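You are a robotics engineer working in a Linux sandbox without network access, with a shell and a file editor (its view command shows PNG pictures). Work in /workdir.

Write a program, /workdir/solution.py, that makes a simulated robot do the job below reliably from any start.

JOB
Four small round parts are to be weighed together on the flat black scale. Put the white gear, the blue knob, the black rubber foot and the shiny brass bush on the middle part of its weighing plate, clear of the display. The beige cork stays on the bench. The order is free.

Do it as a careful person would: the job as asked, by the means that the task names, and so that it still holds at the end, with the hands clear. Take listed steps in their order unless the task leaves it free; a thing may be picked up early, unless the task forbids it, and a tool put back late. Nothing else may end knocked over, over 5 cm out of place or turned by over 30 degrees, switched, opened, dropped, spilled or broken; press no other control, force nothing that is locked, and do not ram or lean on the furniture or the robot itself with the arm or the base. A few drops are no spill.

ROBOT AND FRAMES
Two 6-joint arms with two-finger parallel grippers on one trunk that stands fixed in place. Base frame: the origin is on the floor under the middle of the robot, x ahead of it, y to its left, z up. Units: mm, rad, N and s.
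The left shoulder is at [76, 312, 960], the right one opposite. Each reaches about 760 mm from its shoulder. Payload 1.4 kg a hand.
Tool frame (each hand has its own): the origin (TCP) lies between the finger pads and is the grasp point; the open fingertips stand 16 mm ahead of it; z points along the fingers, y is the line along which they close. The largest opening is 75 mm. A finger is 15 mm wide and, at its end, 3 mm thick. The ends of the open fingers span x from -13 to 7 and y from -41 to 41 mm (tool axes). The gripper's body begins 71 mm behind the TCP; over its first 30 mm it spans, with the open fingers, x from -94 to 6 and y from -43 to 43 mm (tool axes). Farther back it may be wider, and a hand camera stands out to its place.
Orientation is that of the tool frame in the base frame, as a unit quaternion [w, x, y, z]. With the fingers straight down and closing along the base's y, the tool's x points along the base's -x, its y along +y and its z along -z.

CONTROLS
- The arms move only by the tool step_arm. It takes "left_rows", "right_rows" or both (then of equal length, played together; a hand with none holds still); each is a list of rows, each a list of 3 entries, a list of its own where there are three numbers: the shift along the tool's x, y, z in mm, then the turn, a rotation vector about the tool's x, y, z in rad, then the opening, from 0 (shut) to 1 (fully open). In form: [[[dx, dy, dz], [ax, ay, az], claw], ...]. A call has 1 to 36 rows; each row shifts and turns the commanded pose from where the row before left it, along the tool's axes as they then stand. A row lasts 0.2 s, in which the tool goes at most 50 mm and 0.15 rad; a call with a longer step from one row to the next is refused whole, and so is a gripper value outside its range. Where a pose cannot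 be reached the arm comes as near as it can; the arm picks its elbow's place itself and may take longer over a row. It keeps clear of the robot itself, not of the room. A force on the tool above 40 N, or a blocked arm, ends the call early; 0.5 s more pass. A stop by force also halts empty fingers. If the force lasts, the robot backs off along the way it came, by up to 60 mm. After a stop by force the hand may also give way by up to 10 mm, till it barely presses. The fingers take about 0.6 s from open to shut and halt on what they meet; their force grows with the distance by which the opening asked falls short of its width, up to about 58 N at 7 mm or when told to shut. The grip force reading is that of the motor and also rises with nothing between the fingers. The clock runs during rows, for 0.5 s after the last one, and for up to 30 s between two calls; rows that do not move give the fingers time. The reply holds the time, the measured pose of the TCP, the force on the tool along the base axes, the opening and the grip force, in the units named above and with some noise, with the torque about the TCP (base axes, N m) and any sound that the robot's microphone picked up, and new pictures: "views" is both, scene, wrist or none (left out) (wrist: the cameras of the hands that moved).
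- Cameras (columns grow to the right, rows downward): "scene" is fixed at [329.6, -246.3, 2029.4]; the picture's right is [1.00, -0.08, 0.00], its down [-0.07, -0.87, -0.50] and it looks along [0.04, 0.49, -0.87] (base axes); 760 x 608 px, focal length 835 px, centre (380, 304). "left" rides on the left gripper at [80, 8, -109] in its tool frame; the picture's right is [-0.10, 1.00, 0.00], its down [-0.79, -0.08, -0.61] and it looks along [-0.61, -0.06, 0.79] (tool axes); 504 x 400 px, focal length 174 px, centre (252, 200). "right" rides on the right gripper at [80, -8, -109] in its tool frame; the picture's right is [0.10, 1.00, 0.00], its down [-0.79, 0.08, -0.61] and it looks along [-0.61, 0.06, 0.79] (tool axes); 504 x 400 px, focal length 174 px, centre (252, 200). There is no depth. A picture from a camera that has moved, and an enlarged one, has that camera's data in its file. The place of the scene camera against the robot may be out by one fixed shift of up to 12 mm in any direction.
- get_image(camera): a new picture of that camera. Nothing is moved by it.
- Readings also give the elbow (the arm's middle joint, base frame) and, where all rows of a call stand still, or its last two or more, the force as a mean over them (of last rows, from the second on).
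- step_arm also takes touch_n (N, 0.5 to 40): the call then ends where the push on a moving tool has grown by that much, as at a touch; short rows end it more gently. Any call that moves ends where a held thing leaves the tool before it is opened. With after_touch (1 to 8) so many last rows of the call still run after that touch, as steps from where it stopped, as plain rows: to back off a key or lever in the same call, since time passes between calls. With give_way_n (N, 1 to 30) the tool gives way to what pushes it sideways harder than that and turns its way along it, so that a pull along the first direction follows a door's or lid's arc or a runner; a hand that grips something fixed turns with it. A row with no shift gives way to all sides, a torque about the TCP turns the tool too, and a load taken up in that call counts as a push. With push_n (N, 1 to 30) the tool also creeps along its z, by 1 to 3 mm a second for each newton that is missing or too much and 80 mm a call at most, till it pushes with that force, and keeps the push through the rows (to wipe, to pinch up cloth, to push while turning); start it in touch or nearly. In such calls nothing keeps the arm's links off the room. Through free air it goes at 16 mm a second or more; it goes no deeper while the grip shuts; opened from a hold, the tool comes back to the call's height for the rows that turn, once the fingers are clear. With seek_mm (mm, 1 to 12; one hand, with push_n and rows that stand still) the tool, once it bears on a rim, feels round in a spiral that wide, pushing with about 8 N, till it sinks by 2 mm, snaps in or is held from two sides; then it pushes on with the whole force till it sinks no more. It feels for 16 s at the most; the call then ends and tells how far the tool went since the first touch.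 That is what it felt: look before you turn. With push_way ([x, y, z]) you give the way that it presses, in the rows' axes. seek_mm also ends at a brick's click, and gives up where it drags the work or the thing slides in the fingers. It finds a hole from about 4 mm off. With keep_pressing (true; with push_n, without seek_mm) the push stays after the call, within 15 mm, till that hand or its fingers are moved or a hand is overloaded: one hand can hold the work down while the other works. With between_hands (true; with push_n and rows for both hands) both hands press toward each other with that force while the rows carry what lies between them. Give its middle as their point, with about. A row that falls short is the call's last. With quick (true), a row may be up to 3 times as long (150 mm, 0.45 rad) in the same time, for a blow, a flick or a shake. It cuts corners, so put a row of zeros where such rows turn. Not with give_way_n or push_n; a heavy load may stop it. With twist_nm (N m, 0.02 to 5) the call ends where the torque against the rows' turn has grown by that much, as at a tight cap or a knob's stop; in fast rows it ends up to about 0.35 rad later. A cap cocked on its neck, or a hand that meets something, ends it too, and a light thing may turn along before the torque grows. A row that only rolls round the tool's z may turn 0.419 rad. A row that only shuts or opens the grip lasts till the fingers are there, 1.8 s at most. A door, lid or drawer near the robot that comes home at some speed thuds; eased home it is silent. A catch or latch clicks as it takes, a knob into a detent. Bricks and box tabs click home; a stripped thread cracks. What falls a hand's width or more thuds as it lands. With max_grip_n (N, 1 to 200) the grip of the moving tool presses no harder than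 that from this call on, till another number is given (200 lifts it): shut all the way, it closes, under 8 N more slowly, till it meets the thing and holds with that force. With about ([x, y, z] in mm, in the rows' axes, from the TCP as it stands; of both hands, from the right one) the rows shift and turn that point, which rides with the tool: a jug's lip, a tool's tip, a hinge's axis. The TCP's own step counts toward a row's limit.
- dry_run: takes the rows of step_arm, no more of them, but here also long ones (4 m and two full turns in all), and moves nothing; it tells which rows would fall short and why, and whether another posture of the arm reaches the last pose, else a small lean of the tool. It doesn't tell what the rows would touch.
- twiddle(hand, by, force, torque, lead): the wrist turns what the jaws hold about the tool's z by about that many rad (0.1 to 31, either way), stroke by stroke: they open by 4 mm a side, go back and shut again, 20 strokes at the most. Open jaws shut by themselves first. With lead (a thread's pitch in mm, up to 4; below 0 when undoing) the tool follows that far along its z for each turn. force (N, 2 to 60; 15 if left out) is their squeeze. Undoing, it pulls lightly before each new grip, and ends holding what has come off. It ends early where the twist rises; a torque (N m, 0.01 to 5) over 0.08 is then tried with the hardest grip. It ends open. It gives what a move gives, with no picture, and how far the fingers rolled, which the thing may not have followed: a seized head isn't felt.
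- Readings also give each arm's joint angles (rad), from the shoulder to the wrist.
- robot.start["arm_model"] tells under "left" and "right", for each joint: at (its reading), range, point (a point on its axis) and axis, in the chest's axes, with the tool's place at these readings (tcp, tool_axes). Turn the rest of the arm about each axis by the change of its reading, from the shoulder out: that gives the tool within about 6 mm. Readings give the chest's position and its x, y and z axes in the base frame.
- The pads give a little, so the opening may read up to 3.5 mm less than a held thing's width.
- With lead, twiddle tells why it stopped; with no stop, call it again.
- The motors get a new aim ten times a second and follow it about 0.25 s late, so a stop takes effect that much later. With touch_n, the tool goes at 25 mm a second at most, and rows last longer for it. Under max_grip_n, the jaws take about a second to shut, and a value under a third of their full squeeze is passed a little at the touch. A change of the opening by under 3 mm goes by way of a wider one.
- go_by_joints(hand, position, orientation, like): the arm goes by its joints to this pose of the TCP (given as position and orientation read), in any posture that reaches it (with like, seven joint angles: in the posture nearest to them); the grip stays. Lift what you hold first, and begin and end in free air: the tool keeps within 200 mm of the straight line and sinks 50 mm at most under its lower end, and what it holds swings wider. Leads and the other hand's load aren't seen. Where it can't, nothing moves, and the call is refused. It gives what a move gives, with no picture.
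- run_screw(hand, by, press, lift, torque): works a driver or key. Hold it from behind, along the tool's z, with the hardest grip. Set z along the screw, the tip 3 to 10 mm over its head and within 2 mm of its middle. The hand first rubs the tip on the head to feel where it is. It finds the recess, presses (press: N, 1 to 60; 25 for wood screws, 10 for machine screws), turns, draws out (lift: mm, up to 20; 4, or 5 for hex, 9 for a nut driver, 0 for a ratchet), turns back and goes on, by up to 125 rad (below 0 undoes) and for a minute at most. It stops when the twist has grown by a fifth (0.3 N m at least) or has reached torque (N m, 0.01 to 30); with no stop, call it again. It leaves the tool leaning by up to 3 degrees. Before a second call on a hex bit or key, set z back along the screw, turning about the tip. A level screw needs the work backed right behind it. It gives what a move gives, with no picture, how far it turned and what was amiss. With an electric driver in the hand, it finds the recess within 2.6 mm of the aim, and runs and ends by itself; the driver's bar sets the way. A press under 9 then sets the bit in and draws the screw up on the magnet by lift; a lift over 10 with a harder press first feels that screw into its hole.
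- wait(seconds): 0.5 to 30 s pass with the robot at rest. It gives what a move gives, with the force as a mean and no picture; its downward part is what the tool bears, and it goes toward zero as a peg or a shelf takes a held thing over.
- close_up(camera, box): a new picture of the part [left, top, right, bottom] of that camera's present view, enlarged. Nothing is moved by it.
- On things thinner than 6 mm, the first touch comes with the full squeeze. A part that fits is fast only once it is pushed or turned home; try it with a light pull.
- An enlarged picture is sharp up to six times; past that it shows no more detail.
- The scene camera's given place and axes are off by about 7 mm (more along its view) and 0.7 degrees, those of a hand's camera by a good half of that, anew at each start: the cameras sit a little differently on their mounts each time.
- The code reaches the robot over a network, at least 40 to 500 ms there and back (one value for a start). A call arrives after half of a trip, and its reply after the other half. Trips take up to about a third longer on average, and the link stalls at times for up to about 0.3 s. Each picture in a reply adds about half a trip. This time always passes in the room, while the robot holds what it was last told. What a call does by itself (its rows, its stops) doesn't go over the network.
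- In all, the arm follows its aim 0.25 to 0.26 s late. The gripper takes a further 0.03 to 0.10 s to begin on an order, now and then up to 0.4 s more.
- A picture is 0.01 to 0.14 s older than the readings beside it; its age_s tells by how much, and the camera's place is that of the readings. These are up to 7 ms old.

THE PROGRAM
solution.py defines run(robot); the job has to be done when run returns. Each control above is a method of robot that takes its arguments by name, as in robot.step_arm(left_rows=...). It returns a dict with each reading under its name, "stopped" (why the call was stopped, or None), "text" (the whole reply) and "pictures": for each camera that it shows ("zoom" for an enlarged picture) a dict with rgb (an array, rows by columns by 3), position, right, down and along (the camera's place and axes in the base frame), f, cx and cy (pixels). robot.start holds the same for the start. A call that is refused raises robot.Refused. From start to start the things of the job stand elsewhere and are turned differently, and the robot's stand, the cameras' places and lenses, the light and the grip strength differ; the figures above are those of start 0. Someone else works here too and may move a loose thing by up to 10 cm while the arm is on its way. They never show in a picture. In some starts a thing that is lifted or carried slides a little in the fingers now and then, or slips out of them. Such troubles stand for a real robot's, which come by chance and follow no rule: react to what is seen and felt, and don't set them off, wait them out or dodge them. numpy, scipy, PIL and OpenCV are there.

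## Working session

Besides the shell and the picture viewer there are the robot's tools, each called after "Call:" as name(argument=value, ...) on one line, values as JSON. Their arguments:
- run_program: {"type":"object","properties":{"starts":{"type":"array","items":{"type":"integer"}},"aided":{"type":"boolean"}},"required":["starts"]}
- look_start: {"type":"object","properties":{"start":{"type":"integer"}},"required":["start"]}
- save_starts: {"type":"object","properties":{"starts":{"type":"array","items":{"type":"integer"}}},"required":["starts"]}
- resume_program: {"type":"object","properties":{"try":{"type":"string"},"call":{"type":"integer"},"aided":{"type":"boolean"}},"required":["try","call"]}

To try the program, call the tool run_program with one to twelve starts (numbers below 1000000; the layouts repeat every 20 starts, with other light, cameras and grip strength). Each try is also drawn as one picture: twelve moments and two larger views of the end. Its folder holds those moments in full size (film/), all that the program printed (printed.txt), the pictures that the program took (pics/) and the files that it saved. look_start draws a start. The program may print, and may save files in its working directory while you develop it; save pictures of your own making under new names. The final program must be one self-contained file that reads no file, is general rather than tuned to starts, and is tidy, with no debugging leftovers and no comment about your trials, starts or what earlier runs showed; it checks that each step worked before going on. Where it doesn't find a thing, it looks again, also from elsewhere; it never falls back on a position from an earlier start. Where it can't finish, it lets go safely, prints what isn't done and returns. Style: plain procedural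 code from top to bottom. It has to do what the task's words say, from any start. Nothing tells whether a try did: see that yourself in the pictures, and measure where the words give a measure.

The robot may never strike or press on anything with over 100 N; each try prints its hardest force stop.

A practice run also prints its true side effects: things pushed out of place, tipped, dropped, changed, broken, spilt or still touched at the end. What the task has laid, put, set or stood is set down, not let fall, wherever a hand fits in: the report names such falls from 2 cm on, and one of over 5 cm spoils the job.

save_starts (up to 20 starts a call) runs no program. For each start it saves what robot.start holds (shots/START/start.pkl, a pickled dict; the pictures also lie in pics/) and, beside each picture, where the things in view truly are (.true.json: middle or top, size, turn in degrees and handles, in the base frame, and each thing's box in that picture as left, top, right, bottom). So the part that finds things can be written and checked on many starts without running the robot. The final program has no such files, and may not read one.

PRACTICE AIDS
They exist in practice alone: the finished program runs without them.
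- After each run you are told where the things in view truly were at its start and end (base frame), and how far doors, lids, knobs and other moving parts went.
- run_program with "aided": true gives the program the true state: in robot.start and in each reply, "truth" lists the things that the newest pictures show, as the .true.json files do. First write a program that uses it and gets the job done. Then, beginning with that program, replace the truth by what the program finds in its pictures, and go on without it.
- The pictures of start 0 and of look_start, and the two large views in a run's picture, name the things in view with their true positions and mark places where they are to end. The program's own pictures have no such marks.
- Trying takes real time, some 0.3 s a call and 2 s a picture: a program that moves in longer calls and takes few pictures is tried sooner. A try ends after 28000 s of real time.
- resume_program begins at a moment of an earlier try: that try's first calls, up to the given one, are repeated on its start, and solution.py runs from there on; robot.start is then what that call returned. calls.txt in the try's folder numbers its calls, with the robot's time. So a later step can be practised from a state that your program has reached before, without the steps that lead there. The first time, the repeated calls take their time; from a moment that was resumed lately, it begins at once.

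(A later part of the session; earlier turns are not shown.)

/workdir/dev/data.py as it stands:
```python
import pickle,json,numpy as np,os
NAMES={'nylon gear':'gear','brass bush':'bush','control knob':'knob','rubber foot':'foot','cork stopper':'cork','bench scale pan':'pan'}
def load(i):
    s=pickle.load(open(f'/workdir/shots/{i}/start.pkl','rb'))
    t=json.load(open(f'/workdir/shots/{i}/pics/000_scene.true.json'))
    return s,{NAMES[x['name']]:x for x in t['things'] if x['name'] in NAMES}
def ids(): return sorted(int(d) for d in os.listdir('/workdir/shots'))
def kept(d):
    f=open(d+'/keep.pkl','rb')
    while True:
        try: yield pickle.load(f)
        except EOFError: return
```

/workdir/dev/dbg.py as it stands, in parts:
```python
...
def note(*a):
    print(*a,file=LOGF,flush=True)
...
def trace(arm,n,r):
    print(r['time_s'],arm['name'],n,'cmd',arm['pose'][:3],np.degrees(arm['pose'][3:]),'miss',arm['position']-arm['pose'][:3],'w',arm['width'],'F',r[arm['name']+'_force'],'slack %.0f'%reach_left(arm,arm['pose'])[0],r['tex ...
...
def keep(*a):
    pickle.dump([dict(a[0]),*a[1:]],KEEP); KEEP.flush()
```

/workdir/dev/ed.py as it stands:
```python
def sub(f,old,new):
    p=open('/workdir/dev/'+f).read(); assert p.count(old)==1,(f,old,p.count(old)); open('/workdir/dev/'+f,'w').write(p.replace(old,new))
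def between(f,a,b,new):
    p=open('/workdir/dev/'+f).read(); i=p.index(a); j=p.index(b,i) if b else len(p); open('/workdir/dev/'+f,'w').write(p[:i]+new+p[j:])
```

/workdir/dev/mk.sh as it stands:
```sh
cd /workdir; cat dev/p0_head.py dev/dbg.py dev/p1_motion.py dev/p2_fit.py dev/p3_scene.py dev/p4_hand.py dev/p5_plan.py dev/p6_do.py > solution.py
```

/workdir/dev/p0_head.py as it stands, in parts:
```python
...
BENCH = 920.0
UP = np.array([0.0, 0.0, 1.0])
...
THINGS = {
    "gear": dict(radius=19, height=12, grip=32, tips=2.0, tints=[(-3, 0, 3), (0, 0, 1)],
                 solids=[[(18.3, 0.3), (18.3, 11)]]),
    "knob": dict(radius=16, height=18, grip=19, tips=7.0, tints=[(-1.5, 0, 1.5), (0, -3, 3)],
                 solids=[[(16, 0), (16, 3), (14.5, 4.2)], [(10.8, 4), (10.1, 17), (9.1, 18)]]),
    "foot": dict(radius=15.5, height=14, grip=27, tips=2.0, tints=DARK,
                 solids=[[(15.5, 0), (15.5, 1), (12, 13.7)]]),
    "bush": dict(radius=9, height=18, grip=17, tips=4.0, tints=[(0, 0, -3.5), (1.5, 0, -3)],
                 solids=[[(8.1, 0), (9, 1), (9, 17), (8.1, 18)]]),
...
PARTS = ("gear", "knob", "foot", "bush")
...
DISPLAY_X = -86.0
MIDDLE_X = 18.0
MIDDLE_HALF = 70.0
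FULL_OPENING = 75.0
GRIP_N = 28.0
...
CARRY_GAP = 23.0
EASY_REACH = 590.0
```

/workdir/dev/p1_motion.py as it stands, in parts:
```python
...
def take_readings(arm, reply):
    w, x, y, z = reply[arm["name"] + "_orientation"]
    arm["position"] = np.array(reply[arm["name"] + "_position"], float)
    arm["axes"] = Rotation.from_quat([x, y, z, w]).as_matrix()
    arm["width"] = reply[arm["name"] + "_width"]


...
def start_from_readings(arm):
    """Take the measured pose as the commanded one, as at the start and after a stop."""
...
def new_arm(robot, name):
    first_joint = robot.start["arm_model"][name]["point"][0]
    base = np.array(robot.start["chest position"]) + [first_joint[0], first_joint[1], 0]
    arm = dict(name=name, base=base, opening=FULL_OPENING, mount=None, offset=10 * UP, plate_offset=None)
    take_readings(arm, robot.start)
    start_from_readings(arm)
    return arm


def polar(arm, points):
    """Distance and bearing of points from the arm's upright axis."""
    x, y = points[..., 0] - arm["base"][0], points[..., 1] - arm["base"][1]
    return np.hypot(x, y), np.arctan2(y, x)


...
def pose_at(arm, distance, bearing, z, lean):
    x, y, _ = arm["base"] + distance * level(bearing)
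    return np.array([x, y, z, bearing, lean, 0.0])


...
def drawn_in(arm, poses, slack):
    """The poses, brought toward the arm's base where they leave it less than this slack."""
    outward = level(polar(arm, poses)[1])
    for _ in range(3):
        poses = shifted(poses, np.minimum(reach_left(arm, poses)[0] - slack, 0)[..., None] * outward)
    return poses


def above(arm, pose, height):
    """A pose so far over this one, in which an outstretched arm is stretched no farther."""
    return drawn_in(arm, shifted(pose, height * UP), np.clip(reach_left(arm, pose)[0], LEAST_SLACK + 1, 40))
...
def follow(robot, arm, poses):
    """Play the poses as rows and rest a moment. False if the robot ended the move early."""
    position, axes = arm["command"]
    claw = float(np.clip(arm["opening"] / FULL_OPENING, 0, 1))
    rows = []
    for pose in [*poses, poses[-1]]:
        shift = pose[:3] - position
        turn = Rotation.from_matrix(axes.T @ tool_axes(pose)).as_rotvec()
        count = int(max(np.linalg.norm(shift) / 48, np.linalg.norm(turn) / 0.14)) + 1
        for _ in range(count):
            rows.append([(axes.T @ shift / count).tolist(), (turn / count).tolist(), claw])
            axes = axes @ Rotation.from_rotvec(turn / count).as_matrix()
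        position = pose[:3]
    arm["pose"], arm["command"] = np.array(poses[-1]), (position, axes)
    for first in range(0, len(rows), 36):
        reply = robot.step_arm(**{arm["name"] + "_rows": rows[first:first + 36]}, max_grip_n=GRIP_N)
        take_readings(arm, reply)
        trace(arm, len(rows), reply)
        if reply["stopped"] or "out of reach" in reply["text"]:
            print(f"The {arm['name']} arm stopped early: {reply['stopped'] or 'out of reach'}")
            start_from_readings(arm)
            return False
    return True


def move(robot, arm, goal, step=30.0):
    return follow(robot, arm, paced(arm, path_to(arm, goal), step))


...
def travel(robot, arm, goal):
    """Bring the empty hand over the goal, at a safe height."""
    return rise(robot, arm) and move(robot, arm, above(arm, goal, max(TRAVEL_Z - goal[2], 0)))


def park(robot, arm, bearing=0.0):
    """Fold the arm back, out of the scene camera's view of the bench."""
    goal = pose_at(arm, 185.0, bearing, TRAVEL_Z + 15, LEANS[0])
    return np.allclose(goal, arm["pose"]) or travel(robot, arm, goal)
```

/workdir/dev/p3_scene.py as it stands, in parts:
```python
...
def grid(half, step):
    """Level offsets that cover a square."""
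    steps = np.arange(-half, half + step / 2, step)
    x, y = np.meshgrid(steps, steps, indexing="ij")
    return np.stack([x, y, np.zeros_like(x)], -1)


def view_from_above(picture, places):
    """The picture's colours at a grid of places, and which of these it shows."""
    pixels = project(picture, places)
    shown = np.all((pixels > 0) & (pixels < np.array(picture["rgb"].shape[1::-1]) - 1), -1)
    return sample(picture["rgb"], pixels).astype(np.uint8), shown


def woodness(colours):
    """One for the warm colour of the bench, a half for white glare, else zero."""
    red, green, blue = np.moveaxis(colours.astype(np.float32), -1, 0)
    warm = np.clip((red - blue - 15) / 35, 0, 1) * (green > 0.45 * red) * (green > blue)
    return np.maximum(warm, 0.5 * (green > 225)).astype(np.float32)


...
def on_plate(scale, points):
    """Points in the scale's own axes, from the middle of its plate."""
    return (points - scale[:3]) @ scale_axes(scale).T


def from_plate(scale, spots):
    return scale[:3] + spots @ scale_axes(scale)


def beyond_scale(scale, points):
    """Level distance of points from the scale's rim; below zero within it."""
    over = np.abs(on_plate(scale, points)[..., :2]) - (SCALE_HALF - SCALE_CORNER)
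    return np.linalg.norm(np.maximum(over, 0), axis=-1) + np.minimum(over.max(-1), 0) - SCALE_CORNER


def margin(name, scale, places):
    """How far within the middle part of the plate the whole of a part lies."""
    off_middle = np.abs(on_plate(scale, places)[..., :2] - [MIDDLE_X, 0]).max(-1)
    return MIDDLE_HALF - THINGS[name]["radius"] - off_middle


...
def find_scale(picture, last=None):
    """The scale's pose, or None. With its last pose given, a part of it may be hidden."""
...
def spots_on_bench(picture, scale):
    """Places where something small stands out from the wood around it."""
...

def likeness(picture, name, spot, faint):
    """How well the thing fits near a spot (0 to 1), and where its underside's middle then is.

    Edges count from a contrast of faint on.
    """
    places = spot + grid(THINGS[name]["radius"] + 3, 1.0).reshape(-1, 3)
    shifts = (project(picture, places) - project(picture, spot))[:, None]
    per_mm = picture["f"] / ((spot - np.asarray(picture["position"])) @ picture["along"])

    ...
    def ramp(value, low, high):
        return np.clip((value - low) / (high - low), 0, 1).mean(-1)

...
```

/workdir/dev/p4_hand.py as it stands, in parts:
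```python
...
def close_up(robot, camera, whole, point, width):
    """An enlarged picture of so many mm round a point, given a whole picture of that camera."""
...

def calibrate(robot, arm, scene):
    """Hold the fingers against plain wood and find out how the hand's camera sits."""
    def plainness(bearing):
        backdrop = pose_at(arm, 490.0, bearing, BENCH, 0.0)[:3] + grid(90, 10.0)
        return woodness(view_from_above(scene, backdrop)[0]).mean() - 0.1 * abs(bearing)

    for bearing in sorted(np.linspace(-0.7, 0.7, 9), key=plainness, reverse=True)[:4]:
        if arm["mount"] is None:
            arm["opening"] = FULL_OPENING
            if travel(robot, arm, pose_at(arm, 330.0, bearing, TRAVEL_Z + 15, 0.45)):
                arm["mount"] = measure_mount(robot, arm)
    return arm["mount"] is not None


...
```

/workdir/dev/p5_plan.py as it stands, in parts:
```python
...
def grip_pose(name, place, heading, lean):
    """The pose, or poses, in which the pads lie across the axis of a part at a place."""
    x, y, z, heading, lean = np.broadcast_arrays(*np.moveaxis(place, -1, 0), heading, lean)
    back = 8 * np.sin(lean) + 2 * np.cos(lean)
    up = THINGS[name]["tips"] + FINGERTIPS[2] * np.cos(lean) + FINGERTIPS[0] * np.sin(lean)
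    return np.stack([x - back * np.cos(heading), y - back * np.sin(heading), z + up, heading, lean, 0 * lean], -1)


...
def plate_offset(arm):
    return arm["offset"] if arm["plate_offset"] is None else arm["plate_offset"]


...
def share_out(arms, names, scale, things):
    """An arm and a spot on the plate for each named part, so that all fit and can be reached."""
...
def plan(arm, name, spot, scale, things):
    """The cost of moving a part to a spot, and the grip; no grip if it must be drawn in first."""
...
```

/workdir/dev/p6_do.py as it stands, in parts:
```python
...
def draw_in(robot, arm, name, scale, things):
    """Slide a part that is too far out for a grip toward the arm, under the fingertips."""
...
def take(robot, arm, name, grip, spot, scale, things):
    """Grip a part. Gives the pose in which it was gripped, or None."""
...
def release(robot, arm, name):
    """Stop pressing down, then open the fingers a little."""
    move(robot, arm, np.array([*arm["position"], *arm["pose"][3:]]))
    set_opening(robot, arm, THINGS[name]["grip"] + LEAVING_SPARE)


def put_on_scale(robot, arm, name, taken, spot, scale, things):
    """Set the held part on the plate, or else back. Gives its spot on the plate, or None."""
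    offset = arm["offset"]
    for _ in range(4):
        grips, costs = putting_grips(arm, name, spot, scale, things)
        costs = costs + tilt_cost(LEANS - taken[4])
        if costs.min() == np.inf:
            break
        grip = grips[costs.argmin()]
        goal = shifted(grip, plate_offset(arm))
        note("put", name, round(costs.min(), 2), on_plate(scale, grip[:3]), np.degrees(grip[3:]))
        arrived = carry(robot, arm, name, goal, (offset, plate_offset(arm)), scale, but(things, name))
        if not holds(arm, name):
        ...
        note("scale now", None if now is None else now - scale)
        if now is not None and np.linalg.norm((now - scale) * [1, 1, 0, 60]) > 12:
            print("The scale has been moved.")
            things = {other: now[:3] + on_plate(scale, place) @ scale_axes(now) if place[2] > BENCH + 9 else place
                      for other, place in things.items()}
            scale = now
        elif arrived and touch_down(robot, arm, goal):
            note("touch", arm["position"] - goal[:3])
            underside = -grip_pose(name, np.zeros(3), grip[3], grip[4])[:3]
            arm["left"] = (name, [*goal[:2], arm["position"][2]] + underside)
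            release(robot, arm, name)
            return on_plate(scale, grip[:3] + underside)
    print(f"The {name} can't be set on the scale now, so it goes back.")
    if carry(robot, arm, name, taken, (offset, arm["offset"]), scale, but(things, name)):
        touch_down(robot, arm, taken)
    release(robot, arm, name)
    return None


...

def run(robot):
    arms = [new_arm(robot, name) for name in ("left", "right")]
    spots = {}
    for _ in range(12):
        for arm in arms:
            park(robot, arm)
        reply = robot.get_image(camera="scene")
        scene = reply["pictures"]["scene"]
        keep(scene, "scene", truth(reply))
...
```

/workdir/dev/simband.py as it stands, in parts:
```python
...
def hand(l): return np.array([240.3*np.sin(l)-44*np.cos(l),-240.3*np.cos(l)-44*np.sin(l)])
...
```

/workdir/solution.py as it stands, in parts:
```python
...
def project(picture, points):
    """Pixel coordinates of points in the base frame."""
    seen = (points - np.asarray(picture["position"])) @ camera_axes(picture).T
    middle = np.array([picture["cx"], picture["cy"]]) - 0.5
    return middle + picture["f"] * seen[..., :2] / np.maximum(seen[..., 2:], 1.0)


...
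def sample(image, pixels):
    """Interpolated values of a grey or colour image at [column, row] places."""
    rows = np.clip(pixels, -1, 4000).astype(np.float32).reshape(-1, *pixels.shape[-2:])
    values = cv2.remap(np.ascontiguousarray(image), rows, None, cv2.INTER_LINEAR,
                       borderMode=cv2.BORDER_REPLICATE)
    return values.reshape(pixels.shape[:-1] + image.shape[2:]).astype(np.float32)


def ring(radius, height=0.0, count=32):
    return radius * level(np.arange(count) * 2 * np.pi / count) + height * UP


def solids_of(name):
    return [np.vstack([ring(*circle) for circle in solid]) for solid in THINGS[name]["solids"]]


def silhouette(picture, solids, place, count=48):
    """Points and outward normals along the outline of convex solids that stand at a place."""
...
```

View /workdir/dev/v.png

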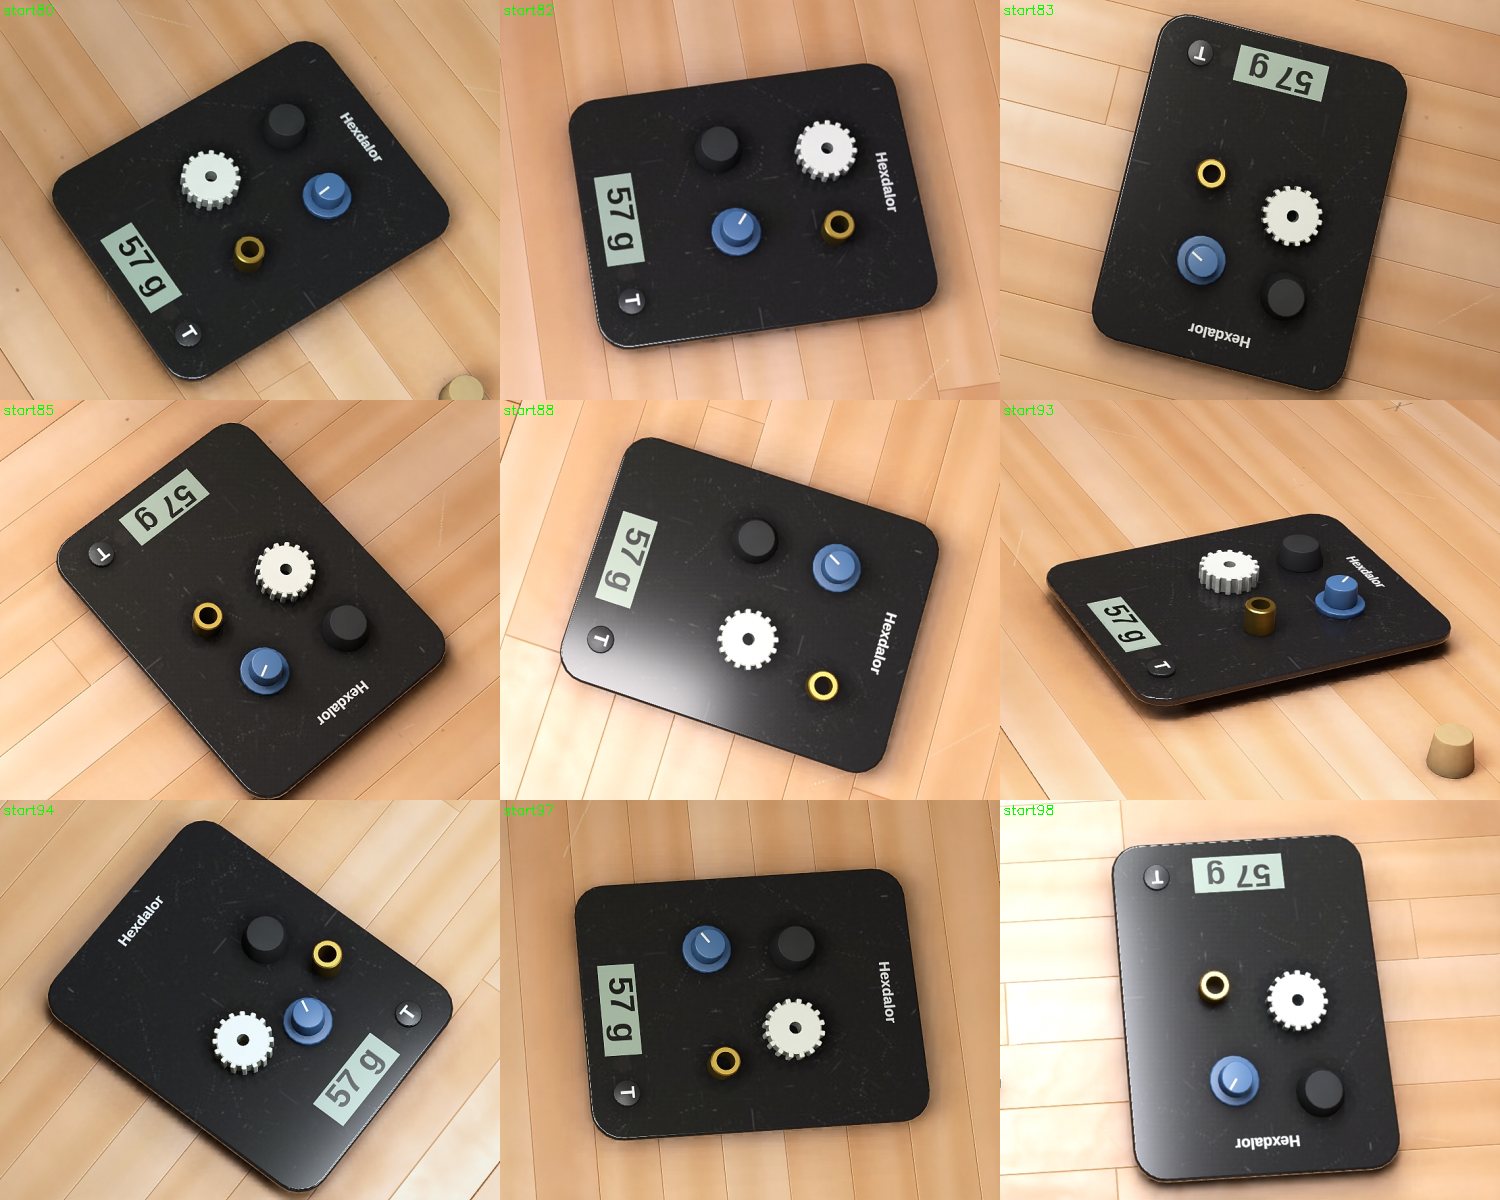

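```bash
cd /workdir && python3 - <<'E'
import sys; sys.path.insert(0,'dev')
from ed import *
between('p3_scene.py','def likeness',None,'''def ramp(values, low, high):
    return np.clip((values - low) / (high - low), 0, 1).mean(-1)


def edge_strength(picture, inside, outside, faint):
    """How well (0 to 1) an edge runs all the way between two rings of pixels."""
    inner, middle, outer = (sample(picture["rgb"], at) for at in (inside, (inside + outside) / 2, outside))
    step = (np.abs(inner - middle) + np.abs(middle - outer)).max(-1)
    weakest = np.sort(np.tanh(step / faint), -1)[:, :step.shape[1] * 2 // 3]
    return weakest.mean(-1) * (0.85 + 0.15 * np.tanh(step / 150).mean(-1))


def top_pixels(picture, name, places, radius, count=12):
    return project(picture, places[:, None] + ring(radius, THINGS[name]["height"] - 0.5, count))


def top_likeness(picture, name, places):
    """How well (0 to 1) the colours fit the top of the thing, if it stood at each place."""
    def top(*radii):
        return np.hstack([sample(picture["rgb"], top_pixels(picture, name, places, r)) for r in radii])

    if name == "bush":
        rim = top(7.0)
        return ramp(rim[..., 1] - top(3.0)[..., 1], 0, 18) * ramp(rim[..., 0] - rim[..., 2], -40, -15)
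    if name == "gear":
        face = top(7.0, 10.0, 13.0)
        white = face.min(-1) / (face.max(-1) + 10)
        return (ramp(top(7.0)[..., 1] - top(1.2)[..., 1], 0, 20) * ramp(white, 0.6, 0.75)
                * ramp(face[..., 1] / (face[..., 1].max(-1, keepdims=True) + 20), 0.65, 0.8))
    red, green, blue = np.moveaxis(top(3.0, 7.5), -1, 0)
    if name == "knob":
        return ramp((blue - red) / (blue + red + 20), 0.03, 0.12)
    if name == "foot":
        return ramp(red, 140, 100) * ramp(np.ptp([red, green, blue], axis=0), 40, 25)
    return ramp(green - blue, 10, 25) * ramp(green / (green.max(-1, keepdims=True) + 1), 0.8, 0.92)


def fits_on_bench(picture, scale):
    """(score, name, place) for each thing at each spot of the bench that stands out."""
    fits = []
    for spot, name in itertools.product(spots_on_bench(picture, scale), THINGS):
        places = spot + grid(THINGS[name]["radius"] + 3, 1.0).reshape(-1, 3)
        points, normals = silhouette(picture, solids_of(name), spot, 24)
        points = points + (project(picture, places) - project(picture, spot))[:, None]
        gap = 1.6 * picture["f"] / ((spot - np.asarray(picture["position"])) @ picture["along"])
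        scores = (edge_strength(picture, points - gap * normals, points + gap * normals, 25.0)
                  * top_likeness(picture, name, places))
        best = scores.argmax()
        wood = woodness(sample(picture["rgb"], points[best] + max(4, 2 * gap) * normals))
        if scale is None or beyond_scale(scale, places[best]) > 0:
            fits.append((scores[best] * min(1.0, (wood > 0.15).mean() / 0.75), name, places[best]))
    return fits


def fits_on_plate(picture, scale):
    """(score, name, place) for each part where its top fits best on the plate."""
    spots = grid(110, 1.25).reshape(-1, 3)
    places = from_plate(scale, spots)
    places = places[(beyond_scale(scale, places) < 0) & (np.linalg.norm(spots - BUTTON, axis=1) > 14)]
    fits = []
    for name in PARTS:
        inside, outside = (top_pixels(picture, name, places, radius, 24) for radius in THINGS[name]["rim"])
        scores = edge_strength(picture, inside, outside, THINGS[name]["faint"]) * top_likeness(picture, name, places)
        fits.append((scores.max(), name, places[scores.argmax()]))
    return fits


def best_fits(fits):
    """The place of each thing that fits well somewhere, no two at the same place."""
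    found = {}
    for score, name, place in sorted(fits, key=lambda fit: -fit[0]):
        if score > 0.62 and name not in found and all(np.linalg.norm(place - p) > 20 for p in found.values()):
            found[name] = place
    return found


''')
sub('p0_head.py','radius=19, height=12,','radius=19, height=12, rim=(13.5, 21), faint=40,')
sub('p0_head.py','radius=16, height=18,','radius=16, height=18, rim=(8, 20), faint=20,')
sub('p0_head.py','radius=15.5, height=14,','radius=15.5, height=14, rim=(10.6, 13.4), faint=8,')
sub('p0_head.py','radius=9, height=18,','radius=9, height=18, rim=(4, 7.2), faint=40,')
sub('p0_head.py','MIDDLE_X = 18.0','BUTTON = np.array([-86.0, -55.0, 0.0])\nMIDDLE_X = 18.0')
E
sh dev/mk.sh
cat > dev/tplate.py <<'E'
import sys,os,glob,time; sys.path.insert(0,'/workdir/dev'); sys.path.insert(0,'/workdir')
os.chdir('/tmp')
import solution as S, numpy as np, cv2
from data import kept
for d in sorted(sum([glob.glob('/workdir/runs/'+g) for g in sys.argv[1:]],[])):
    for k in kept(d):
        if k[1]!='plate': continue
        pic,_,scale,spots,tr=k
        t=time.process_time(); F=S.fits_on_plate(pic,scale); t=time.process_time()-t
        o=[]
        for s,n,p in F:
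            on=n in tr and tr[n][2]>940
            e=np.linalg.norm(((p-S.from_plate(scale,np.array([18,0,0])))-(tr[n]-tr['pan']))[:2]) if on else None
            o.append(f'{n} {s:.2f} '+(f'err {e:4.1f}' if on else 'OFF %4.0f %4.0f'%tuple(S.on_plate(scale,p)[:2])))
        print(d[-7:],'%.1f'%t,' | '.join(o))
E
python3 dev/tplate.py '016_*'
```

```text
start80 0.6 gear 0.38 OFF  -91   11 | knob 0.07 OFF   38   19 | foot 0.88 err  2.2 | bush 0.72 OFF  -89  -20
start80 0.6 gear 0.38 OFF  -91    0 | knob 0.08 OFF   37   19 | foot 0.88 err  2.2 | bush 0.95 err  1.4
start80 0.6 gear 0.98 err  3.2 | knob 0.07 OFF   36   17 | foot 0.88 err  2.2 | bush 0.95 err  1.4
start80 0.6 gear 0.98 err  3.2 | knob 0.07 OFF   35   20 | foot 0.88 err  2.2 | bush 0.95 err  1.4
start80 0.5 gear 0.98 err  3.2 | knob 0.08 OFF   36   18 | foot 0.88 err  2.2 | bush 0.95 err  1.4
start80 0.6 gear 0.98 err  3.2 | knob 0.97 err  8.9 | foot 0.88 err  2.2 | bush 0.95 err  1.4
start82 0.6 gear 0.98 err  1.9 | knob 0.09 OFF   50   19 | foot 0.69 OFF -100  -74 | bush 0.74 OFF  -86  -20
start82 0.6 gear 0.98 err  1.9 | knob 0.08 OFF   52   24 | foot 0.67 OFF -100  -74 | bush 0.97 err  1.1
start82 0.6 gear 0.98 err  1.9 | knob 0.09 OFF   52   24 | foot 0.88 err  0.4 | bush 0.97 err  1.1
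start82 0.6 gear 0.98 err  1.9 | knob 0.09 OFF   53   24 | foot 0.88 err  0.4 | bush 0.97 err  1.1
start82 0.6 gear 0.98 err  1.9 | knob 0.97 err  5.0 | foot 0.88 err  0.4 | bush 0.97 err  1.1
start83 0.6 gear 0.36 OFF  -86  -14 | knob 0.95 err  6.0 | foot 0.65 OFF  -96  -70 | bush 0.78 OFF  -85    7
start83 0.6 gear 0.48 OFF  -86   14 | knob 0.95 err  6.0 | foot 0.89 err  0.0 | bush 0.81 OFF  -83  -16
start83 0.6 gear 0.37 OFF  -86  -13 | knob 0.95 err  6.0 | foot 0.89 err  0.0 | bush 0.99 err  1.8
start83 0.6 gear 0.98 err  0.8 | knob 0.95 err  6.0 | foot 0.89 err  0.0 | bush 0.99 err  1.8
start85 0.6 gear 0.44 OFF  -85   11 | knob 0.00 OFF -110  -65 | foot 0.89 err  1.6 | bush 0.72 OFF  -81  -20
start85 0.6 gear 0.36 OFF  -85    0 | knob 0.00 OFF -110  -64 | foot 0.89 err  2.7 | bush 0.99 err  1.4
start85 0.6 gear 0.98 err  2.7 | knob 0.00 OFF -110  -65 | foot 0.88 err  1.6 | bush 0.99 err  1.4
start85 0.6 gear 0.98 err  2.7 | knob 0.00 OFF -110  -50 | foot 0.88 err  2.5 | bush 0.99 err  1.4
start85 0.6 gear 0.98 err  2.7 | knob 0.96 err  4.3 | foot 0.89 err  3.4 | bush 0.98 err  0.9
start88 0.6 gear 0.43 OFF  -86   12 | knob 0.96 err  6.1 | foot 0.64 OFF   96   -5 | bush 0.74 OFF  -85    9
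start88 0.6 gear 0.98 err  1.0 | knob 0.96 err  6.1 | foot 0.66 OFF   96    1 | bush 0.69 OFF  -80    3
start88 0.6 gear 0.98 err  1.0 | knob 0.96 err  6.1 | foot 0.66 OFF   96   -5 | bush 0.99 err  1.7
start88 0.6 gear 0.98 err  1.0 | knob 0.96 err  6.1 | foot 0.90 err  0.7 | bush 0.99 err  1.7
start93 0.6 gear 0.45 OFF  -99   -9 | knob 0.01 OFF   34    1 | foot 0.87 err  5.9 | bush 0.67 OFF -100  -35
start93 0.6 gear 0.33 OFF  -95  -22 | knob 0.01 OFF   29   -5 | foot 0.87 err  5.9 | bush 0.87 err  5.2
start93 0.6 gear 0.97 err  4.9 | knob 0.01 OFF   39   -1 | foot 0.87 err  5.8 | bush 0.87 err  5.3
start93 0.6 gear 0.98 err  4.9 | knob 0.01 OFF   29   -1 | foot 0.87 err  5.9 | bush 0.87 err  5.8
start93 0.6 gear 0.97 err  4.9 | knob 0.96 err  4.8 | foot 0.87 err  5.8 | bush 0.87 err  5.3
start94 0.6 gear 0.60 OFF  -91   19 | knob 0.12 OFF  -94   21 | foot 0.89 err  0.8 | bush 0.65 OFF  -89  -10
start94 0.6 gear 0.98 err  2.4 | knob 0.12 OFF  -96  -16 | foot 0.89 err  0.8 | bush 0.68 OFF  -89  -10
start94 0.6 gear 0.98 err  1.3 | knob 0.12 OFF  -93   17 | foot 0.89 err  0.7 | bush 0.99 err  1.2
start94 0.6 gear 0.98 err  2.4 | knob 0.12 OFF  -92   17 | foot 0.89 err  0.8 | bush 0.99 err  1.7
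start94 0.6 gear 0.98 err  1.3 | knob 0.98 err  6.6 | foot 0.89 err  0.7 | bush 0.98 err  1.2
start97 0.6 gear 0.98 err  3.0 | knob 0.00 OFF -110  -63 | foot 0.64 OFF  -99  -71 | bush 0.74 OFF  -86  -19
start97 0.6 gear 0.98 err  3.0 | knob 0.00 OFF -110  -64 | foot 0.88 err  0.7 | bush 0.73 OFF  -86  -19
start97 0.6 gear 0.98 err  3.0 | knob 0.00 OFF -110  -64 | foot 0.88 err  0.6 | bush 0.98 err  1.6
start97 0.6 gear 0.98 err  3.0 | knob 0.00 OFF   27  -17 | foot 0.88 err  0.6 | bush 0.98 err  0.4
start97 0.6 gear 0.98 err  3.0 | knob 0.00 OFF -110  -65 | foot 0.88 err  0.7 | bush 0.98 err  0.4
start97 0.6 gear 0.98 err  3.0 | knob 0.00 OFF   11   20 | foot 0.88 err  0.6 | bush 0.98 err  0.4
start97 0.6 gear 0.98 err  3.0 | knob 0.00 OFF   24   21 | foot 0.88 err  0.6 | bush 0.98 err  0.4
start97 0.6 gear 0.98 err  3.0 | knob 0.00 OFF   24  -28 | foot 0.88 err  0.7 | bush 0.98 err  0.4
start97 0.6 gear 0.98 err  3.0 | knob 0.96 err  3.7 | foot 0.88 err  0.6 | bush 0.98 err  1.6
start98 0.6 gear 0.45 OFF  -86   12 | knob 0.97 err  4.0 | foot 0.66 OFF  101    9 | bush 0.72 OFF  -82    7
start98 0.6 gear 0.53 OFF  -85   14 | knob 0.97 err  4.0 | foot 0.90 err  1.9 | bush 0.86 OFF  -78    2
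start98 0.6 gear 0.47 OFF  -85  -11 | knob 0.97 err  4.0 | foot 0.90 err  1.8 | bush 0.99 err  1.4
start98 0.6 gear 0.98 err  0.8 | knob 0.97 err  4.0 | foot 0.90 err  1.8 | bush 0.99 err  1.4
```

```bash
cd /workdir && python3 - <<'E'
import sys; sys.path.insert(0,'dev')
from ed import *
between('p3_scene.py','def top_pixels','def top_likeness','''def ring_pixels(picture, places, radius, height, count=12):
    return project(picture, places[:, None] + ring(radius, height, count))


def top_colours(picture, name, places, *radii):
    """The colours on rings round the thing's top, if it stood at each place."""
    height = THINGS[name]["height"] - 0.5
    return np.hstack([sample(picture["rgb"], ring_pixels(picture, places, radius, height)) for radius in radii])


''')
between('p3_scene.py','    def top(*radii)','    if name == "bush"','''    def top(*radii):
        return top_colours(picture, name, places, *radii)

''')
between('p3_scene.py','        inside, outside = (top_pixels','        fits.append((scores.max()','''        *radii, height = THINGS[name]["rim"]
        inside, outside = (ring_pixels(picture, places, radius, height, 24) for radius in radii)
        scores = edge_strength(picture, inside, outside, THINGS[name]["faint"]) * top_likeness(picture, name, places)
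        if name == "bush":
            rim = top_colours(picture, name, places, 6.0, 7.5, 9.0)
            scores *= ramp(np.sort(rim[..., 0] - rim[..., 2])[:, -12:], 8, 25)
        if name == "foot":
            face = top_colours(picture, name, places, 2.0, 5.0, 8.0, 10.0)[..., 1]
            scores *= ramp(face.std(-1, keepdims=True), 10, 4)
''')
sub('p0_head.py','rim=(13.5, 21)','rim=(13.5, 21, 11)')
sub('p0_head.py','rim=(8, 20)','rim=(14.5, 18, 3)')
sub('p0_head.py','rim=(10.6, 13.4)','rim=(10.6, 13.4, 13.5)')
sub('p0_head.py','rim=(4, 7.2)','rim=(4, 7.2, 17.5)')
E
sh dev/mk.sh; python3 dev/tplate.py '016_*' | awk 'NR%2==0 || /start93/'
```

```text
start80 0.6 gear 0.39 OFF  -91    0 | knob 0.03 OFF -100  -64 | foot 0.88 err  2.2 | bush 0.95 err  1.4
start80 0.7 gear 0.98 err  3.2 | knob 0.03 OFF   35   20 | foot 0.88 err  2.2 | bush 0.95 err  1.4
start80 0.7 gear 0.98 err  3.2 | knob 0.92 err  2.2 | foot 0.88 err  2.2 | bush 0.95 err  1.4
start82 0.7 gear 0.98 err  1.9 | knob 0.04 OFF   52   24 | foot 0.51 OFF  -84  -77 | bush 0.97 err  1.1
start82 0.6 gear 0.98 err  1.9 | knob 0.05 OFF   53   24 | foot 0.88 err  0.4 | bush 0.97 err  1.1
start83 0.7 gear 0.35 OFF  -86  -14 | knob 0.86 err  1.1 | foot 0.54 OFF   55  -74 | bush 0.22 OFF  100   78
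start83 0.7 gear 0.38 OFF  -86  -13 | knob 0.86 err  1.1 | foot 0.89 err  0.0 | bush 0.99 err  1.8
start85 0.7 gear 0.46 OFF  -85   11 | knob 0.00 OFF -110  -65 | foot 0.89 err  1.6 | bush 0.27 OFF  109   69
start85 0.6 gear 0.99 err  2.7 | knob 0.00 OFF -110  -65 | foot 0.88 err  1.6 | bush 0.99 err  1.4
start85 0.7 gear 0.98 err  2.7 | knob 0.88 err  1.2 | foot 0.89 err  3.4 | bush 0.98 err  0.9
start88 0.6 gear 0.98 err  0.3 | knob 0.90 err  1.1 | foot 0.57 OFF   69  -74 | bush 0.27 OFF -106  -76
start88 0.6 gear 0.98 err  0.3 | knob 0.90 err  1.1 | foot 0.90 err  0.7 | bush 0.99 err  1.7
start93 0.6 gear 0.44 OFF  -99   -9 | knob 0.00 OFF   17    4 | foot 0.87 err  5.9 | bush 0.12 OFF    6   56
start93 0.7 gear 0.35 OFF  -95  -22 | knob 0.00 OFF   29   -5 | foot 0.87 err  5.9 | bush 0.87 err  5.2
start93 0.6 gear 0.97 err  5.2 | knob 0.00 OFF   35  -10 | foot 0.87 err  5.8 | bush 0.87 err  5.3
start93 0.6 gear 0.97 err  5.2 | knob 0.00 OFF   21    4 | foot 0.87 err  5.9 | bush 0.87 err  5.8
start93 0.6 gear 0.97 err  5.2 | knob 0.87 err  4.8 | foot 0.87 err  5.8 | bush 0.87 err  5.3
start94 0.6 gear 0.61 OFF  -91   19 | knob 0.07 OFF  -95   15 | foot 0.89 err  0.8 | bush 0.18 OFF   81  -82
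start94 0.6 gear 0.98 err  0.6 | knob 0.08 OFF  -95   -3 | foot 0.89 err  0.7 | bush 0.99 err  1.2
start94 0.6 gear 0.98 err  0.5 | knob 0.93 err  0.8 | foot 0.89 err  0.7 | bush 0.98 err  1.2
start97 0.7 gear 0.98 err  3.0 | knob 0.00 OFF -110  -64 | foot 0.88 err  0.7 | bush 0.19 OFF  -97  -83
start97 0.6 gear 0.98 err  3.0 | knob 0.00 OFF   27  -17 | foot 0.88 err  0.6 | bush 0.98 err  0.4
start97 0.6 gear 0.98 err  2.0 | knob 0.00 OFF   11   20 | foot 0.88 err  0.6 | bush 0.98 err  0.4
start97 0.6 gear 0.98 err  3.0 | knob 0.00 OFF   24  -28 | foot 0.88 err  0.7 | bush 0.98 err  0.4
start98 0.6 gear 0.47 OFF  -86   12 | knob 0.91 err  0.9 | foot 0.51 OFF  -94   67 | bush 0.30 OFF -100    2
start98 0.6 gear 0.46 OFF  -85   14 | knob 0.91 err  0.9 | foot 0.90 err  1.8 | bush 0.99 err  1.4
```

```bash
cd /workdir && python3 - <<'E'
import sys; sys.path.insert(0,'dev')
from ed import *
sub('p3_scene.py','''            fits.append((scores[best] * min(1.0, (wood > 0.15).mean() / 0.75), name, places[best]))
    return fits
''','''            fits.append((scores[best] * min(1.0, (wood > 0.15).mean() / 0.75), name, places[best]))
    return [fit for fit in fits if fit[0] > 0.62]
''')
sub('p3_scene.py','''        fits.append((scores.max(), name, places[scores.argmax()]))
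    return fits
''','''        fits.append((scores.max(), name, places[scores.argmax()]))
    return [fit for fit in fits if fit[0] > 0.72]
''')
sub('p3_scene.py','''    for score, name, place in sorted(fits, key=lambda fit: -fit[0]):
        if score > 0.62 and name not''','''    for _, name, place in sorted(fits, key=lambda fit: -fit[0]):
        if name not''')
sub('p1_motion.py','''        reply = robot.step_arm(**{arm["name"] + "_rows": rows[first:first + 36]}, max_grip_n=GRIP_N)
        take_readings(arm, reply)
        trace(arm, len(rows), reply)
        if reply["stopped"] or "out of reach" in reply["text"]:
            print(f"The {arm['name']} arm stopped early: {reply['stopped'] or 'out of reach'}")
            start_from_readings(arm)
            return False
''','''        try:
            reply = robot.step_arm(**{arm["name"] + "_rows": rows[first:first + 36]}, max_grip_n=GRIP_N)
            take_readings(arm, reply)
            trace(arm, len(rows), reply)
            trouble = reply["stopped"] or ("out of reach" in reply["text"] and "out of reach")
        except robot.Refused as refusal:
            trouble = f"refused ({refusal})"
        if trouble:
            print(f"The {arm['name']} arm stopped early: {trouble}")
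            start_from_readings(arm)
            arm["stopped"] = True
            return False
''')
sub('p1_motion.py','mount=None, offset=10 * UP, plate_offset=None)','stopped=False,\n               mount=None, offset=10 * UP, plate_offset=None)')
sub('p1_motion.py','''    return np.allclose(goal, arm["pose"]) or travel(robot, arm, goal)
''','''    for _ in range(3):
        if (np.allclose(goal, arm["pose"]) or travel(robot, arm, goal)) and arm["stopped"]:
            # Folded, the arm hardly sags, so its readings tell where the stop has left the command.
            note("resync", arm["position"] - goal[:3])
            start_from_readings(arm)
            arm["stopped"] = False
''')
sub('p6_do.py','''"""Set the held part on the plate, or else back. Gives its spot on the plate, or None."""''','''"""Set the held part on the plate, or else back.

    Gives its place on the plate by the arm's readings, or None.
    """''')
between('p6_do.py','            underside = -grip_pose(name, np.zeros(3), grip[3], grip[4])[:3]\n            arm["left"]','    print(f"The {name} can\'t be set','''            place = arm["position"] - grip_pose(name, np.zeros(3), grip[3], grip[4])[:3]
            release(robot, arm, name)
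            return place
''')
between('p6_do.py','def run(robot)',None,'''def views(robot, arms):
    """(camera, picture): the scene with the arms folded in three ways, then from each raised hand."""
    for outward in (0.0, 0.9, -0.5):
        for arm in arms:
            park(robot, arm, outward * np.sign(arm["base"][1]))
        yield "scene", robot.get_image(camera="scene")["pictures"]["scene"]
    for arm in arms:
        for bearing in (-0.6, 0.0, 0.6):
            arm["opening"] = FULL_OPENING
            travel(robot, arm, pose_at(arm, 330.0, bearing, BENCH + 180, 0.0))
            yield arm["name"], robot.get_image(camera=arm["name"])["pictures"][arm["name"]]
        park(robot, arm)


def survey(robot, arms):
    """Find the scale and the things, taking further views for as long as something is missing."""
    scale, fits = None, []
    for camera, picture in views(robot, arms):
        keep(picture, "scene", camera)
        seen = find_scale(picture, scale)
        scale = seen if scale is None else scale
        fits += fits_on_bench(picture, scale if seen is None else seen)
        if seen is not None:
            plate = close_up(robot, camera, picture, seen[:3], 260)
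            keep(plate, "plate", seen, {}, {})
            fits += [(score, name, from_plate(scale, on_plate(seen, place)))
                     for score, name, place in fits_on_plate(plate, seen)]
        note("\\nsurvey", camera, scale, [(round(float(s), 2), n, p) for s, n, p in fits])
        if scale is not None and set(PARTS) <= set(best_fits(fits)):
            break
    for arm in arms:
        park(robot, arm)
    return scale, best_fits(fits)


def next_move(arms, names, tries, scale, things):
    """The arm, part, spot and grip to go on with: far spots first, and failed parts last."""
    def rank(move):
        arm, name, spot, cost, _ = move
        return 0.2 * cost + 2 * tries[name] - polar(arm, from_plate(scale, spot))[0] / 50

    moves = [(arm, name, spot, *plan(arm, name, spot, scale, things))
             for arm, name, spot in share_out(arms, names, scale, things)]
    note([(m[1], m[0]["name"], round(float(m[3]), 2), m[2]) for m in moves])
    arm, name, spot, cost, grip = min(moves, key=rank)
    return (arm, name, spot, grip) if cost < np.inf else None


def run(robot):
    arms = [new_arm(robot, name) for name in ("left", "right")]
    tries = dict.fromkeys(PARTS, 0)
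    scale, things = survey(robot, arms)
    while scale is not None:
        names = [name for name in PARTS
                 if name in things and margin(name, scale, things[name]) < 0 and tries[name] < MOST_TRIES]
        chosen = next_move(arms, names, tries, scale, things) if names else None
        if chosen is None:
            break
        arm, name, spot, grip = chosen
        tries[name] += 1
        place = None
        if not calibrate(robot, arm):
            print(f"The {arm['name']} camera doesn't show the fingertips plainly.")
        elif grip is None:
            draw_in(robot, arm, name, scale, things)
        else:
            taken = take(robot, arm, name, grip, spot, scale, things)
            if taken is not None:
                place = put_on_scale(robot, arm, name, taken, spot, scale, things)
        scale, things = survey(robot, arms)
        if place is not None and name in things:
            note("placed", name, "error", place - things[name] - plate_offset(arm), "margin", margin(name, scale, things[name]))
            if np.linalg.norm((place - things[name] - plate_offset(arm))[:2]) < 25:
                arm["plate_offset"] = place - things[name]

    if scale is None:
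        print("Not done: the scale wasn't found.")
        return
    for name in PARTS:
        if name not in things:
            print(f"Not done: the {name} wasn't found.")
        elif margin(name, scale, things[name]) < 0:
            print(f"Not done: the {name} isn't on the middle of the plate.")
        else:
            print(f"The {name} is {margin(name, scale, things[name]):.0f} mm within the middle of the plate.")
''')
sub('p4_hand.py','def calibrate(robot, arm, scene):','def calibrate(robot, arm):')
sub('p4_hand.py','view_from_above(scene, backdrop)','view_from_above(robot.start["pictures"]["scene"], backdrop)')
sub('p0_head.py','EASY_REACH = 590.0\n','EASY_REACH = 590.0\nMOST_TRIES = 10\n')
E
sh dev/mk.sh; grep -n "draw" -A8 runs/016_start97/log.txt | head -40; grep -n " 84\. \]\| 84\.\]\|-84\." runs/016_start97/trace.txt | head -40
```

```text
45:draw knob -1 0.0 15.0 48.45125107560091
46-look knob 0.99 [707.7 322.8 920.2] [-5.7 -0.1 -5.9]
47-look knob 0.99 [706.9 320.6 921.5] [-0.8 -2.2  1.3]
48-look knob 0.98 [706.7 318.9 921.9] [-0.2 -1.7  0.4]
49-
50-survey [651.6 170.8 938.   -0. ] {'knob': array([703., 325., 920.]), 'cork': array([691.,  -9., 920.]), 'gear': array([673.5, 146.7, 938. ]), 'foot': array([688.7, 200.7, 938. ]), 'bush': array([627.4, 128.9, 938. ])}
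51-[('knob', 'left', 20.61)]
52:draw knob -1 0.0 15.0 53.48581957957708
53-look knob 0.99 [713.9 323.4 920.4] [ 1.3 -0.4  0.2]
54-look knob 0.99 [713.  321.1 921.5] [-1.  -2.3  1.1]
55-look knob 0.98 [712.3 319.2 921.5] [-0.6 -1.9 -0. ]
56-
57-survey [651.5 170.7 938.   -0. ] {'knob': array([711., 324., 920.]), 'cork': array([691.,  -9., 920.]), 'gear': array([673.4, 146.7, 938. ]), 'foot': array([688.6, 200.6, 938. ]), 'bush': array([627.3, 128.8, 938. ])}
58-[('knob', 'left', 20.61)]
59:draw knob -1 0.0 15.0 61.442246097073394
60-look knob 0.99 [721.9 323.1 920.8] [-0.1  0.7  0.4]
61-look knob 0.99 [721.1 321.2 921.6] [-0.8 -1.9  0.8]
62-look knob 0.97 [720.5 319.  922.2] [-0.6 -2.2  0.6]
63-
64-survey [651.5 170.8 938.   -0. ] {'knob': array([720., 323., 920.]), 'cork': array([691.,  -9., 920.]), 'gear': array([673.4, 146.7, 938. ]), 'foot': array([688.6, 200.7, 938. ]), 'bush': array([627.4, 128.9, 938. ])}
65-[('knob', 'left', 20.61)]
66:draw knob -1 0.0 15.0 70.40063597788878
67-look knob 0.99 [730.8 322.1 920.6] [-0.1 -0.  -0.2]
68-look knob 0.99 [729.9 320.2 921.8] [-0.9 -1.9  1.2]
69-look knob 0.98 [729.5 318.6 921.9] [-0.4 -1.6  0. ]
70-
71-survey [651.6 170.8 938.   -0. ] {'knob': array([646., 316., 920.]), 'cork': array([691.,  -9., 920.]), 'gear': array([673.5, 146.7, 938. ]), 'foot': array([688.7, 200.7, 938. ]), 'bush': array([627.4, 128.9, 938. ])}
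72-[('knob', 'left', 0.78)]
73-look knob 0.95 [662.8 315.3 924.4] [6.  0.2 3.8]
74-take knob 0.81 [ 1.6 45.   0. ]
96:247.6 left 32 cmd [ 683.1  322.  1015. ] [ 16.2  45.  -84. ] miss [-3.1  0.3  3.5] w 0.1 F [-8.2, 0.5, -3.1] slack 29 
97:250.4 left 8 cmd [690.8 322.1 989.2] [ 16.   44.6 -84. ] miss [-2.4  0.1  9.2] w 0.1 F [-1.2, -0.4, 2.3] slack 32 
98:252.3 left 6 cmd [692.7 322.2 977.5] [ 16.   44.3 -84. ] miss [-2.2  0.1  8.8] w 0.1 F [0.2, 0.5, 2.0] slack 34 
99:254.0 left 5 cmd [693.  322.3 974.3] [ 16.  44. -84.] miss [-3.1 -0.3  4.6] w 0.1 F [-5.4, 0.6, -0.1] slack 34 
100:256.5 left 6 cmd [698.5 321.2 964.6] [ 15.8  44.3 -84. ] miss [-4.2  0.4  3.6] w 0.1 F [-6.8, 0.5, -0.9] slack 33 
101:258.2 left 5 cmd [700.9 320.5 962.4] [ 15.8  44.9 -84. ] miss [-3.2  0.3  8. ] w 0.1 F [-3.3, 0.8, 0.7] slack 34 
102:259.9 left 5 cmd [701.  320.2 958.7] [ 15.8  44.6 -84. ] miss [-2.3 -0.   6.8] w 0.1 F [-2.2, -0.4, 1.0] slack 34 
103:262.0 left 5 cmd [702.  319.6 955.2] [ 15.8  44.6 -84. ] miss [-2.3 -0.4  9.4] w 0.1 F [0.3, 0.5, 2.0] slack 35 
104:263.7 left 5 cmd [703.  319.5 951.7] [ 15.8  44.6 -84. ] miss [-3.1 -0.4  6.7] w 0.1 F [-2.4, 0.4, 0.7] slack 35 
105:265.4 left 5 cmd [704.  319.4 948.2] [ 15.8  44.6 -84. ] miss [-2.6 -0.9  8.9] w 0.1 F [-1.0, 0.6, 1.6] slack 35 
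106:267.1 left 5 cmd [704.4 319.6 944.7] [ 15.8  44.6 -84. ] miss [-2.4 -0.9  8.7] w 0.1 F [-0.6, 0.3, 1.4] slack 36 
107:268.8 left 5 cmd [704.4 319.7 941.2] [ 15.8  44.6 -84. ] miss [-1.  -1.1 12. ] w 0.1 F [-0.9, -0.1, 1.9] slack 37 
108:270.6 left 5 cmd [703.8 319.9 937.7] [ 15.8  44.6 -84. ] miss [ 2.  -0.8 15. ] w 0.1 F [1.9, 0.0, 2.3] slack 39 
109:272.9 left 8 cmd [687.7 319.3 939.7] [ 15.8  44.6 -84. ] miss [ 8.1 -0.9 13.2] w 0.1 F [6.9, 0.8, 1.5] slack 54 
110:275.2 left 8 cmd [671.6 318.7 939.9] [ 15.8  44.6 -84. ] miss [ 1.6 -1.3 -4.2] w 0.1 F [5.5, 0.9, 0.3] slack 69 
111:277.7 left 9 cmd [655.4 318.1 922.7] [ 15.8  44.6 -84. ] miss [ 9.7 -1.  11.9] w 0.1 F [6.7, -0.1, 1.8] slack 90 
112:280.9 left 12 cmd [ 655.4  318.1 1015. ] [ 15.8  44.6 -84. ] miss [ -0.9  -1.6 -11.4] w 0.1 F [-0.1, 0.5, -2.3] slack 52 
114:297.2 left 32 cmd [ 680.   322.8 1015. ] [ 16.2  45.  -84. ] miss [-5.8 -1.4  3. ] w 0.1 F [-6.9, -0.1, -1.8] slack 32 
115:300.0 left 8 cmd [696.3 323.9 989.8] [ 16.   44.9 -84. ] miss [-5.7 -1.   2.9] w 0.1 F [-7.2, -1.8, -2.2] slack 28 
116:301.9 left 6 cmd [701.1 324.  982.2] [ 16.   44.9 -84. ] miss [-5.9 -0.8  3.5] w 0.1 F [-5.9, -0.4, -0.5] slack 26 
117:304.2 left 6 cmd [707.2 322.5 967.8] [ 15.9  44.9 -84. ] miss [-4.8 -0.8  4.6] w 0.1 F [-2.7, 1.1, 0.8] slack 26 
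118:305.9 left 5 cmd [708.3 322.  962.6] [ 15.9  44.7 -84. ] miss [-4.2 -0.3  7.4] w 0.1 F [-5.1, 0.3, -0.2] slack 27 
119:307.6 left 5 cmd [708.1 321.5 959.2] [ 15.9  44.5 -84. ] miss [-2.6 -1.   9.1] w 0.1 F [-2.5, -0.1, 0.7] slack 27 
120:309.7 left 5 cmd [709.1 320.9 955.7] [ 15.9  44.5 -84. ] miss [-3.4 -0.5  7.7] w 0.1 F [-0.7, 0.1, 1.8] slack 28 
121:311.4 left 5 cmd [710.1 320.3 952.2] [ 15.9  44.5 -84. ] miss [-3.5 -0.3  9.5] w 0.1 F [-0.1, 1.5, 1.2] slack 28 
122:313.1 left 5 cmd [710.7 320.  948.7] [ 15.9  44.5 -84. ] miss [-3.1 -0.2  9. ] w 0.1 F [-0.8, -0.2, 1.4] slack 29 
123:314.8 left 5 cmd [710.9 319.8 945.2] [ 15.9  44.5 -84. ] miss [-2.6  0.   9.2] w 0.1 F [-0.3, 0.7, 0.8] slack 30 
124:316.5 left 5 cmd [710.6 319.5 941.7] [ 15.9  44.5 -84. ] miss [-0.5 -0.2 11.7] w 0.1 F [2.2, 0.5, 1.1] slack 31 
125:318.3 left 5 cmd [709.6 319.5 938.2] [ 15.9  44.5 -84. ] miss [ 5.1 -0.  15. ] w 0.1 F [6.2, 0.7, 2.0] slack 33 
126:320.6 left 8 cmd [691.8 318.8 940.2] [ 15.9  44.5 -84. ] miss [ 6.6 -0.3 12.9] w 0.1 F [6.4, 1.1, 2.8] slack 49 
127:322.9 left 8 cmd [674.  318.1 940.1] [ 15.9  44.5 -84. ] miss [ 1.4 -0.7 -3.9] w 0.1 F [7.6, -0.1, 0.6] slack 66 
128:325.4 left 9 cmd [656.2 317.4 923.2] [ 15.9  44.5 -84. ] miss [ 9.1 -1.3 11.7] w 0.1 F [6.4, 0.4, 1.8] slack 89 
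129:328.5 left 12 cmd [ 656.2  317.4 1015. ] [ 15.9  44.5 -84. ] miss [ -1.3  -1.9 -12.5] w 0.1 F [-1.3, -0.4, -3.0] slack 51 
131:345.0 left 33 cmd [ 690.   321.5 1015. ] [ 16.1  45.  -84. ] miss [-4.7 -2.1  3.6] w 0.1 F [-6.9, 0.4, -2.0] slack 23 
132:347.8 left 8 cmd [704.2 323.8 989.6] [ 16.   44.8 -84. ] miss [-5.6 -1.9  2.5] w 0.1 F [-8.2, -1.1, -1.6] slack 20 
133:349.8 left 6 cmd [709.  324.4 982.8] [ 16.  45. -84.] miss [-4.8 -2.5  2.2] w 0.1 F [-8.8, -1.9, -0.9] slack 19 
134:352.0 left 6 cmd [714.6 323.8 968.9] [ 15.8  45.1 -84. ] miss [-4.7 -2.3  6.5] w 0.1 F [-3.0, -0.1, -0.8] slack 20 
135:353.7 left 5 cmd [716.1 323.6 961.8] [ 15.8  45.1 -84. ] miss [-2.8 -2.2 12.2] w 0.1 F [0.6, -0.8, 2.3] slack 21 
136:355.5 left 5 cmd [715.3 323.4 955.6] [ 15.8  44.5 -84. ] miss [-2.2 -2.   5.4] w 0.1 F [-9.1, -0.8, -2.3] slack 22 
137:357.2 left 5 cmd [714.6 323.2 958.5] [ 15.8  44.5 -84. ] miss [-1.5 -1.8  2.7] w 0.1 F [-4.3, -0.7, -0.6] slack 21 
```

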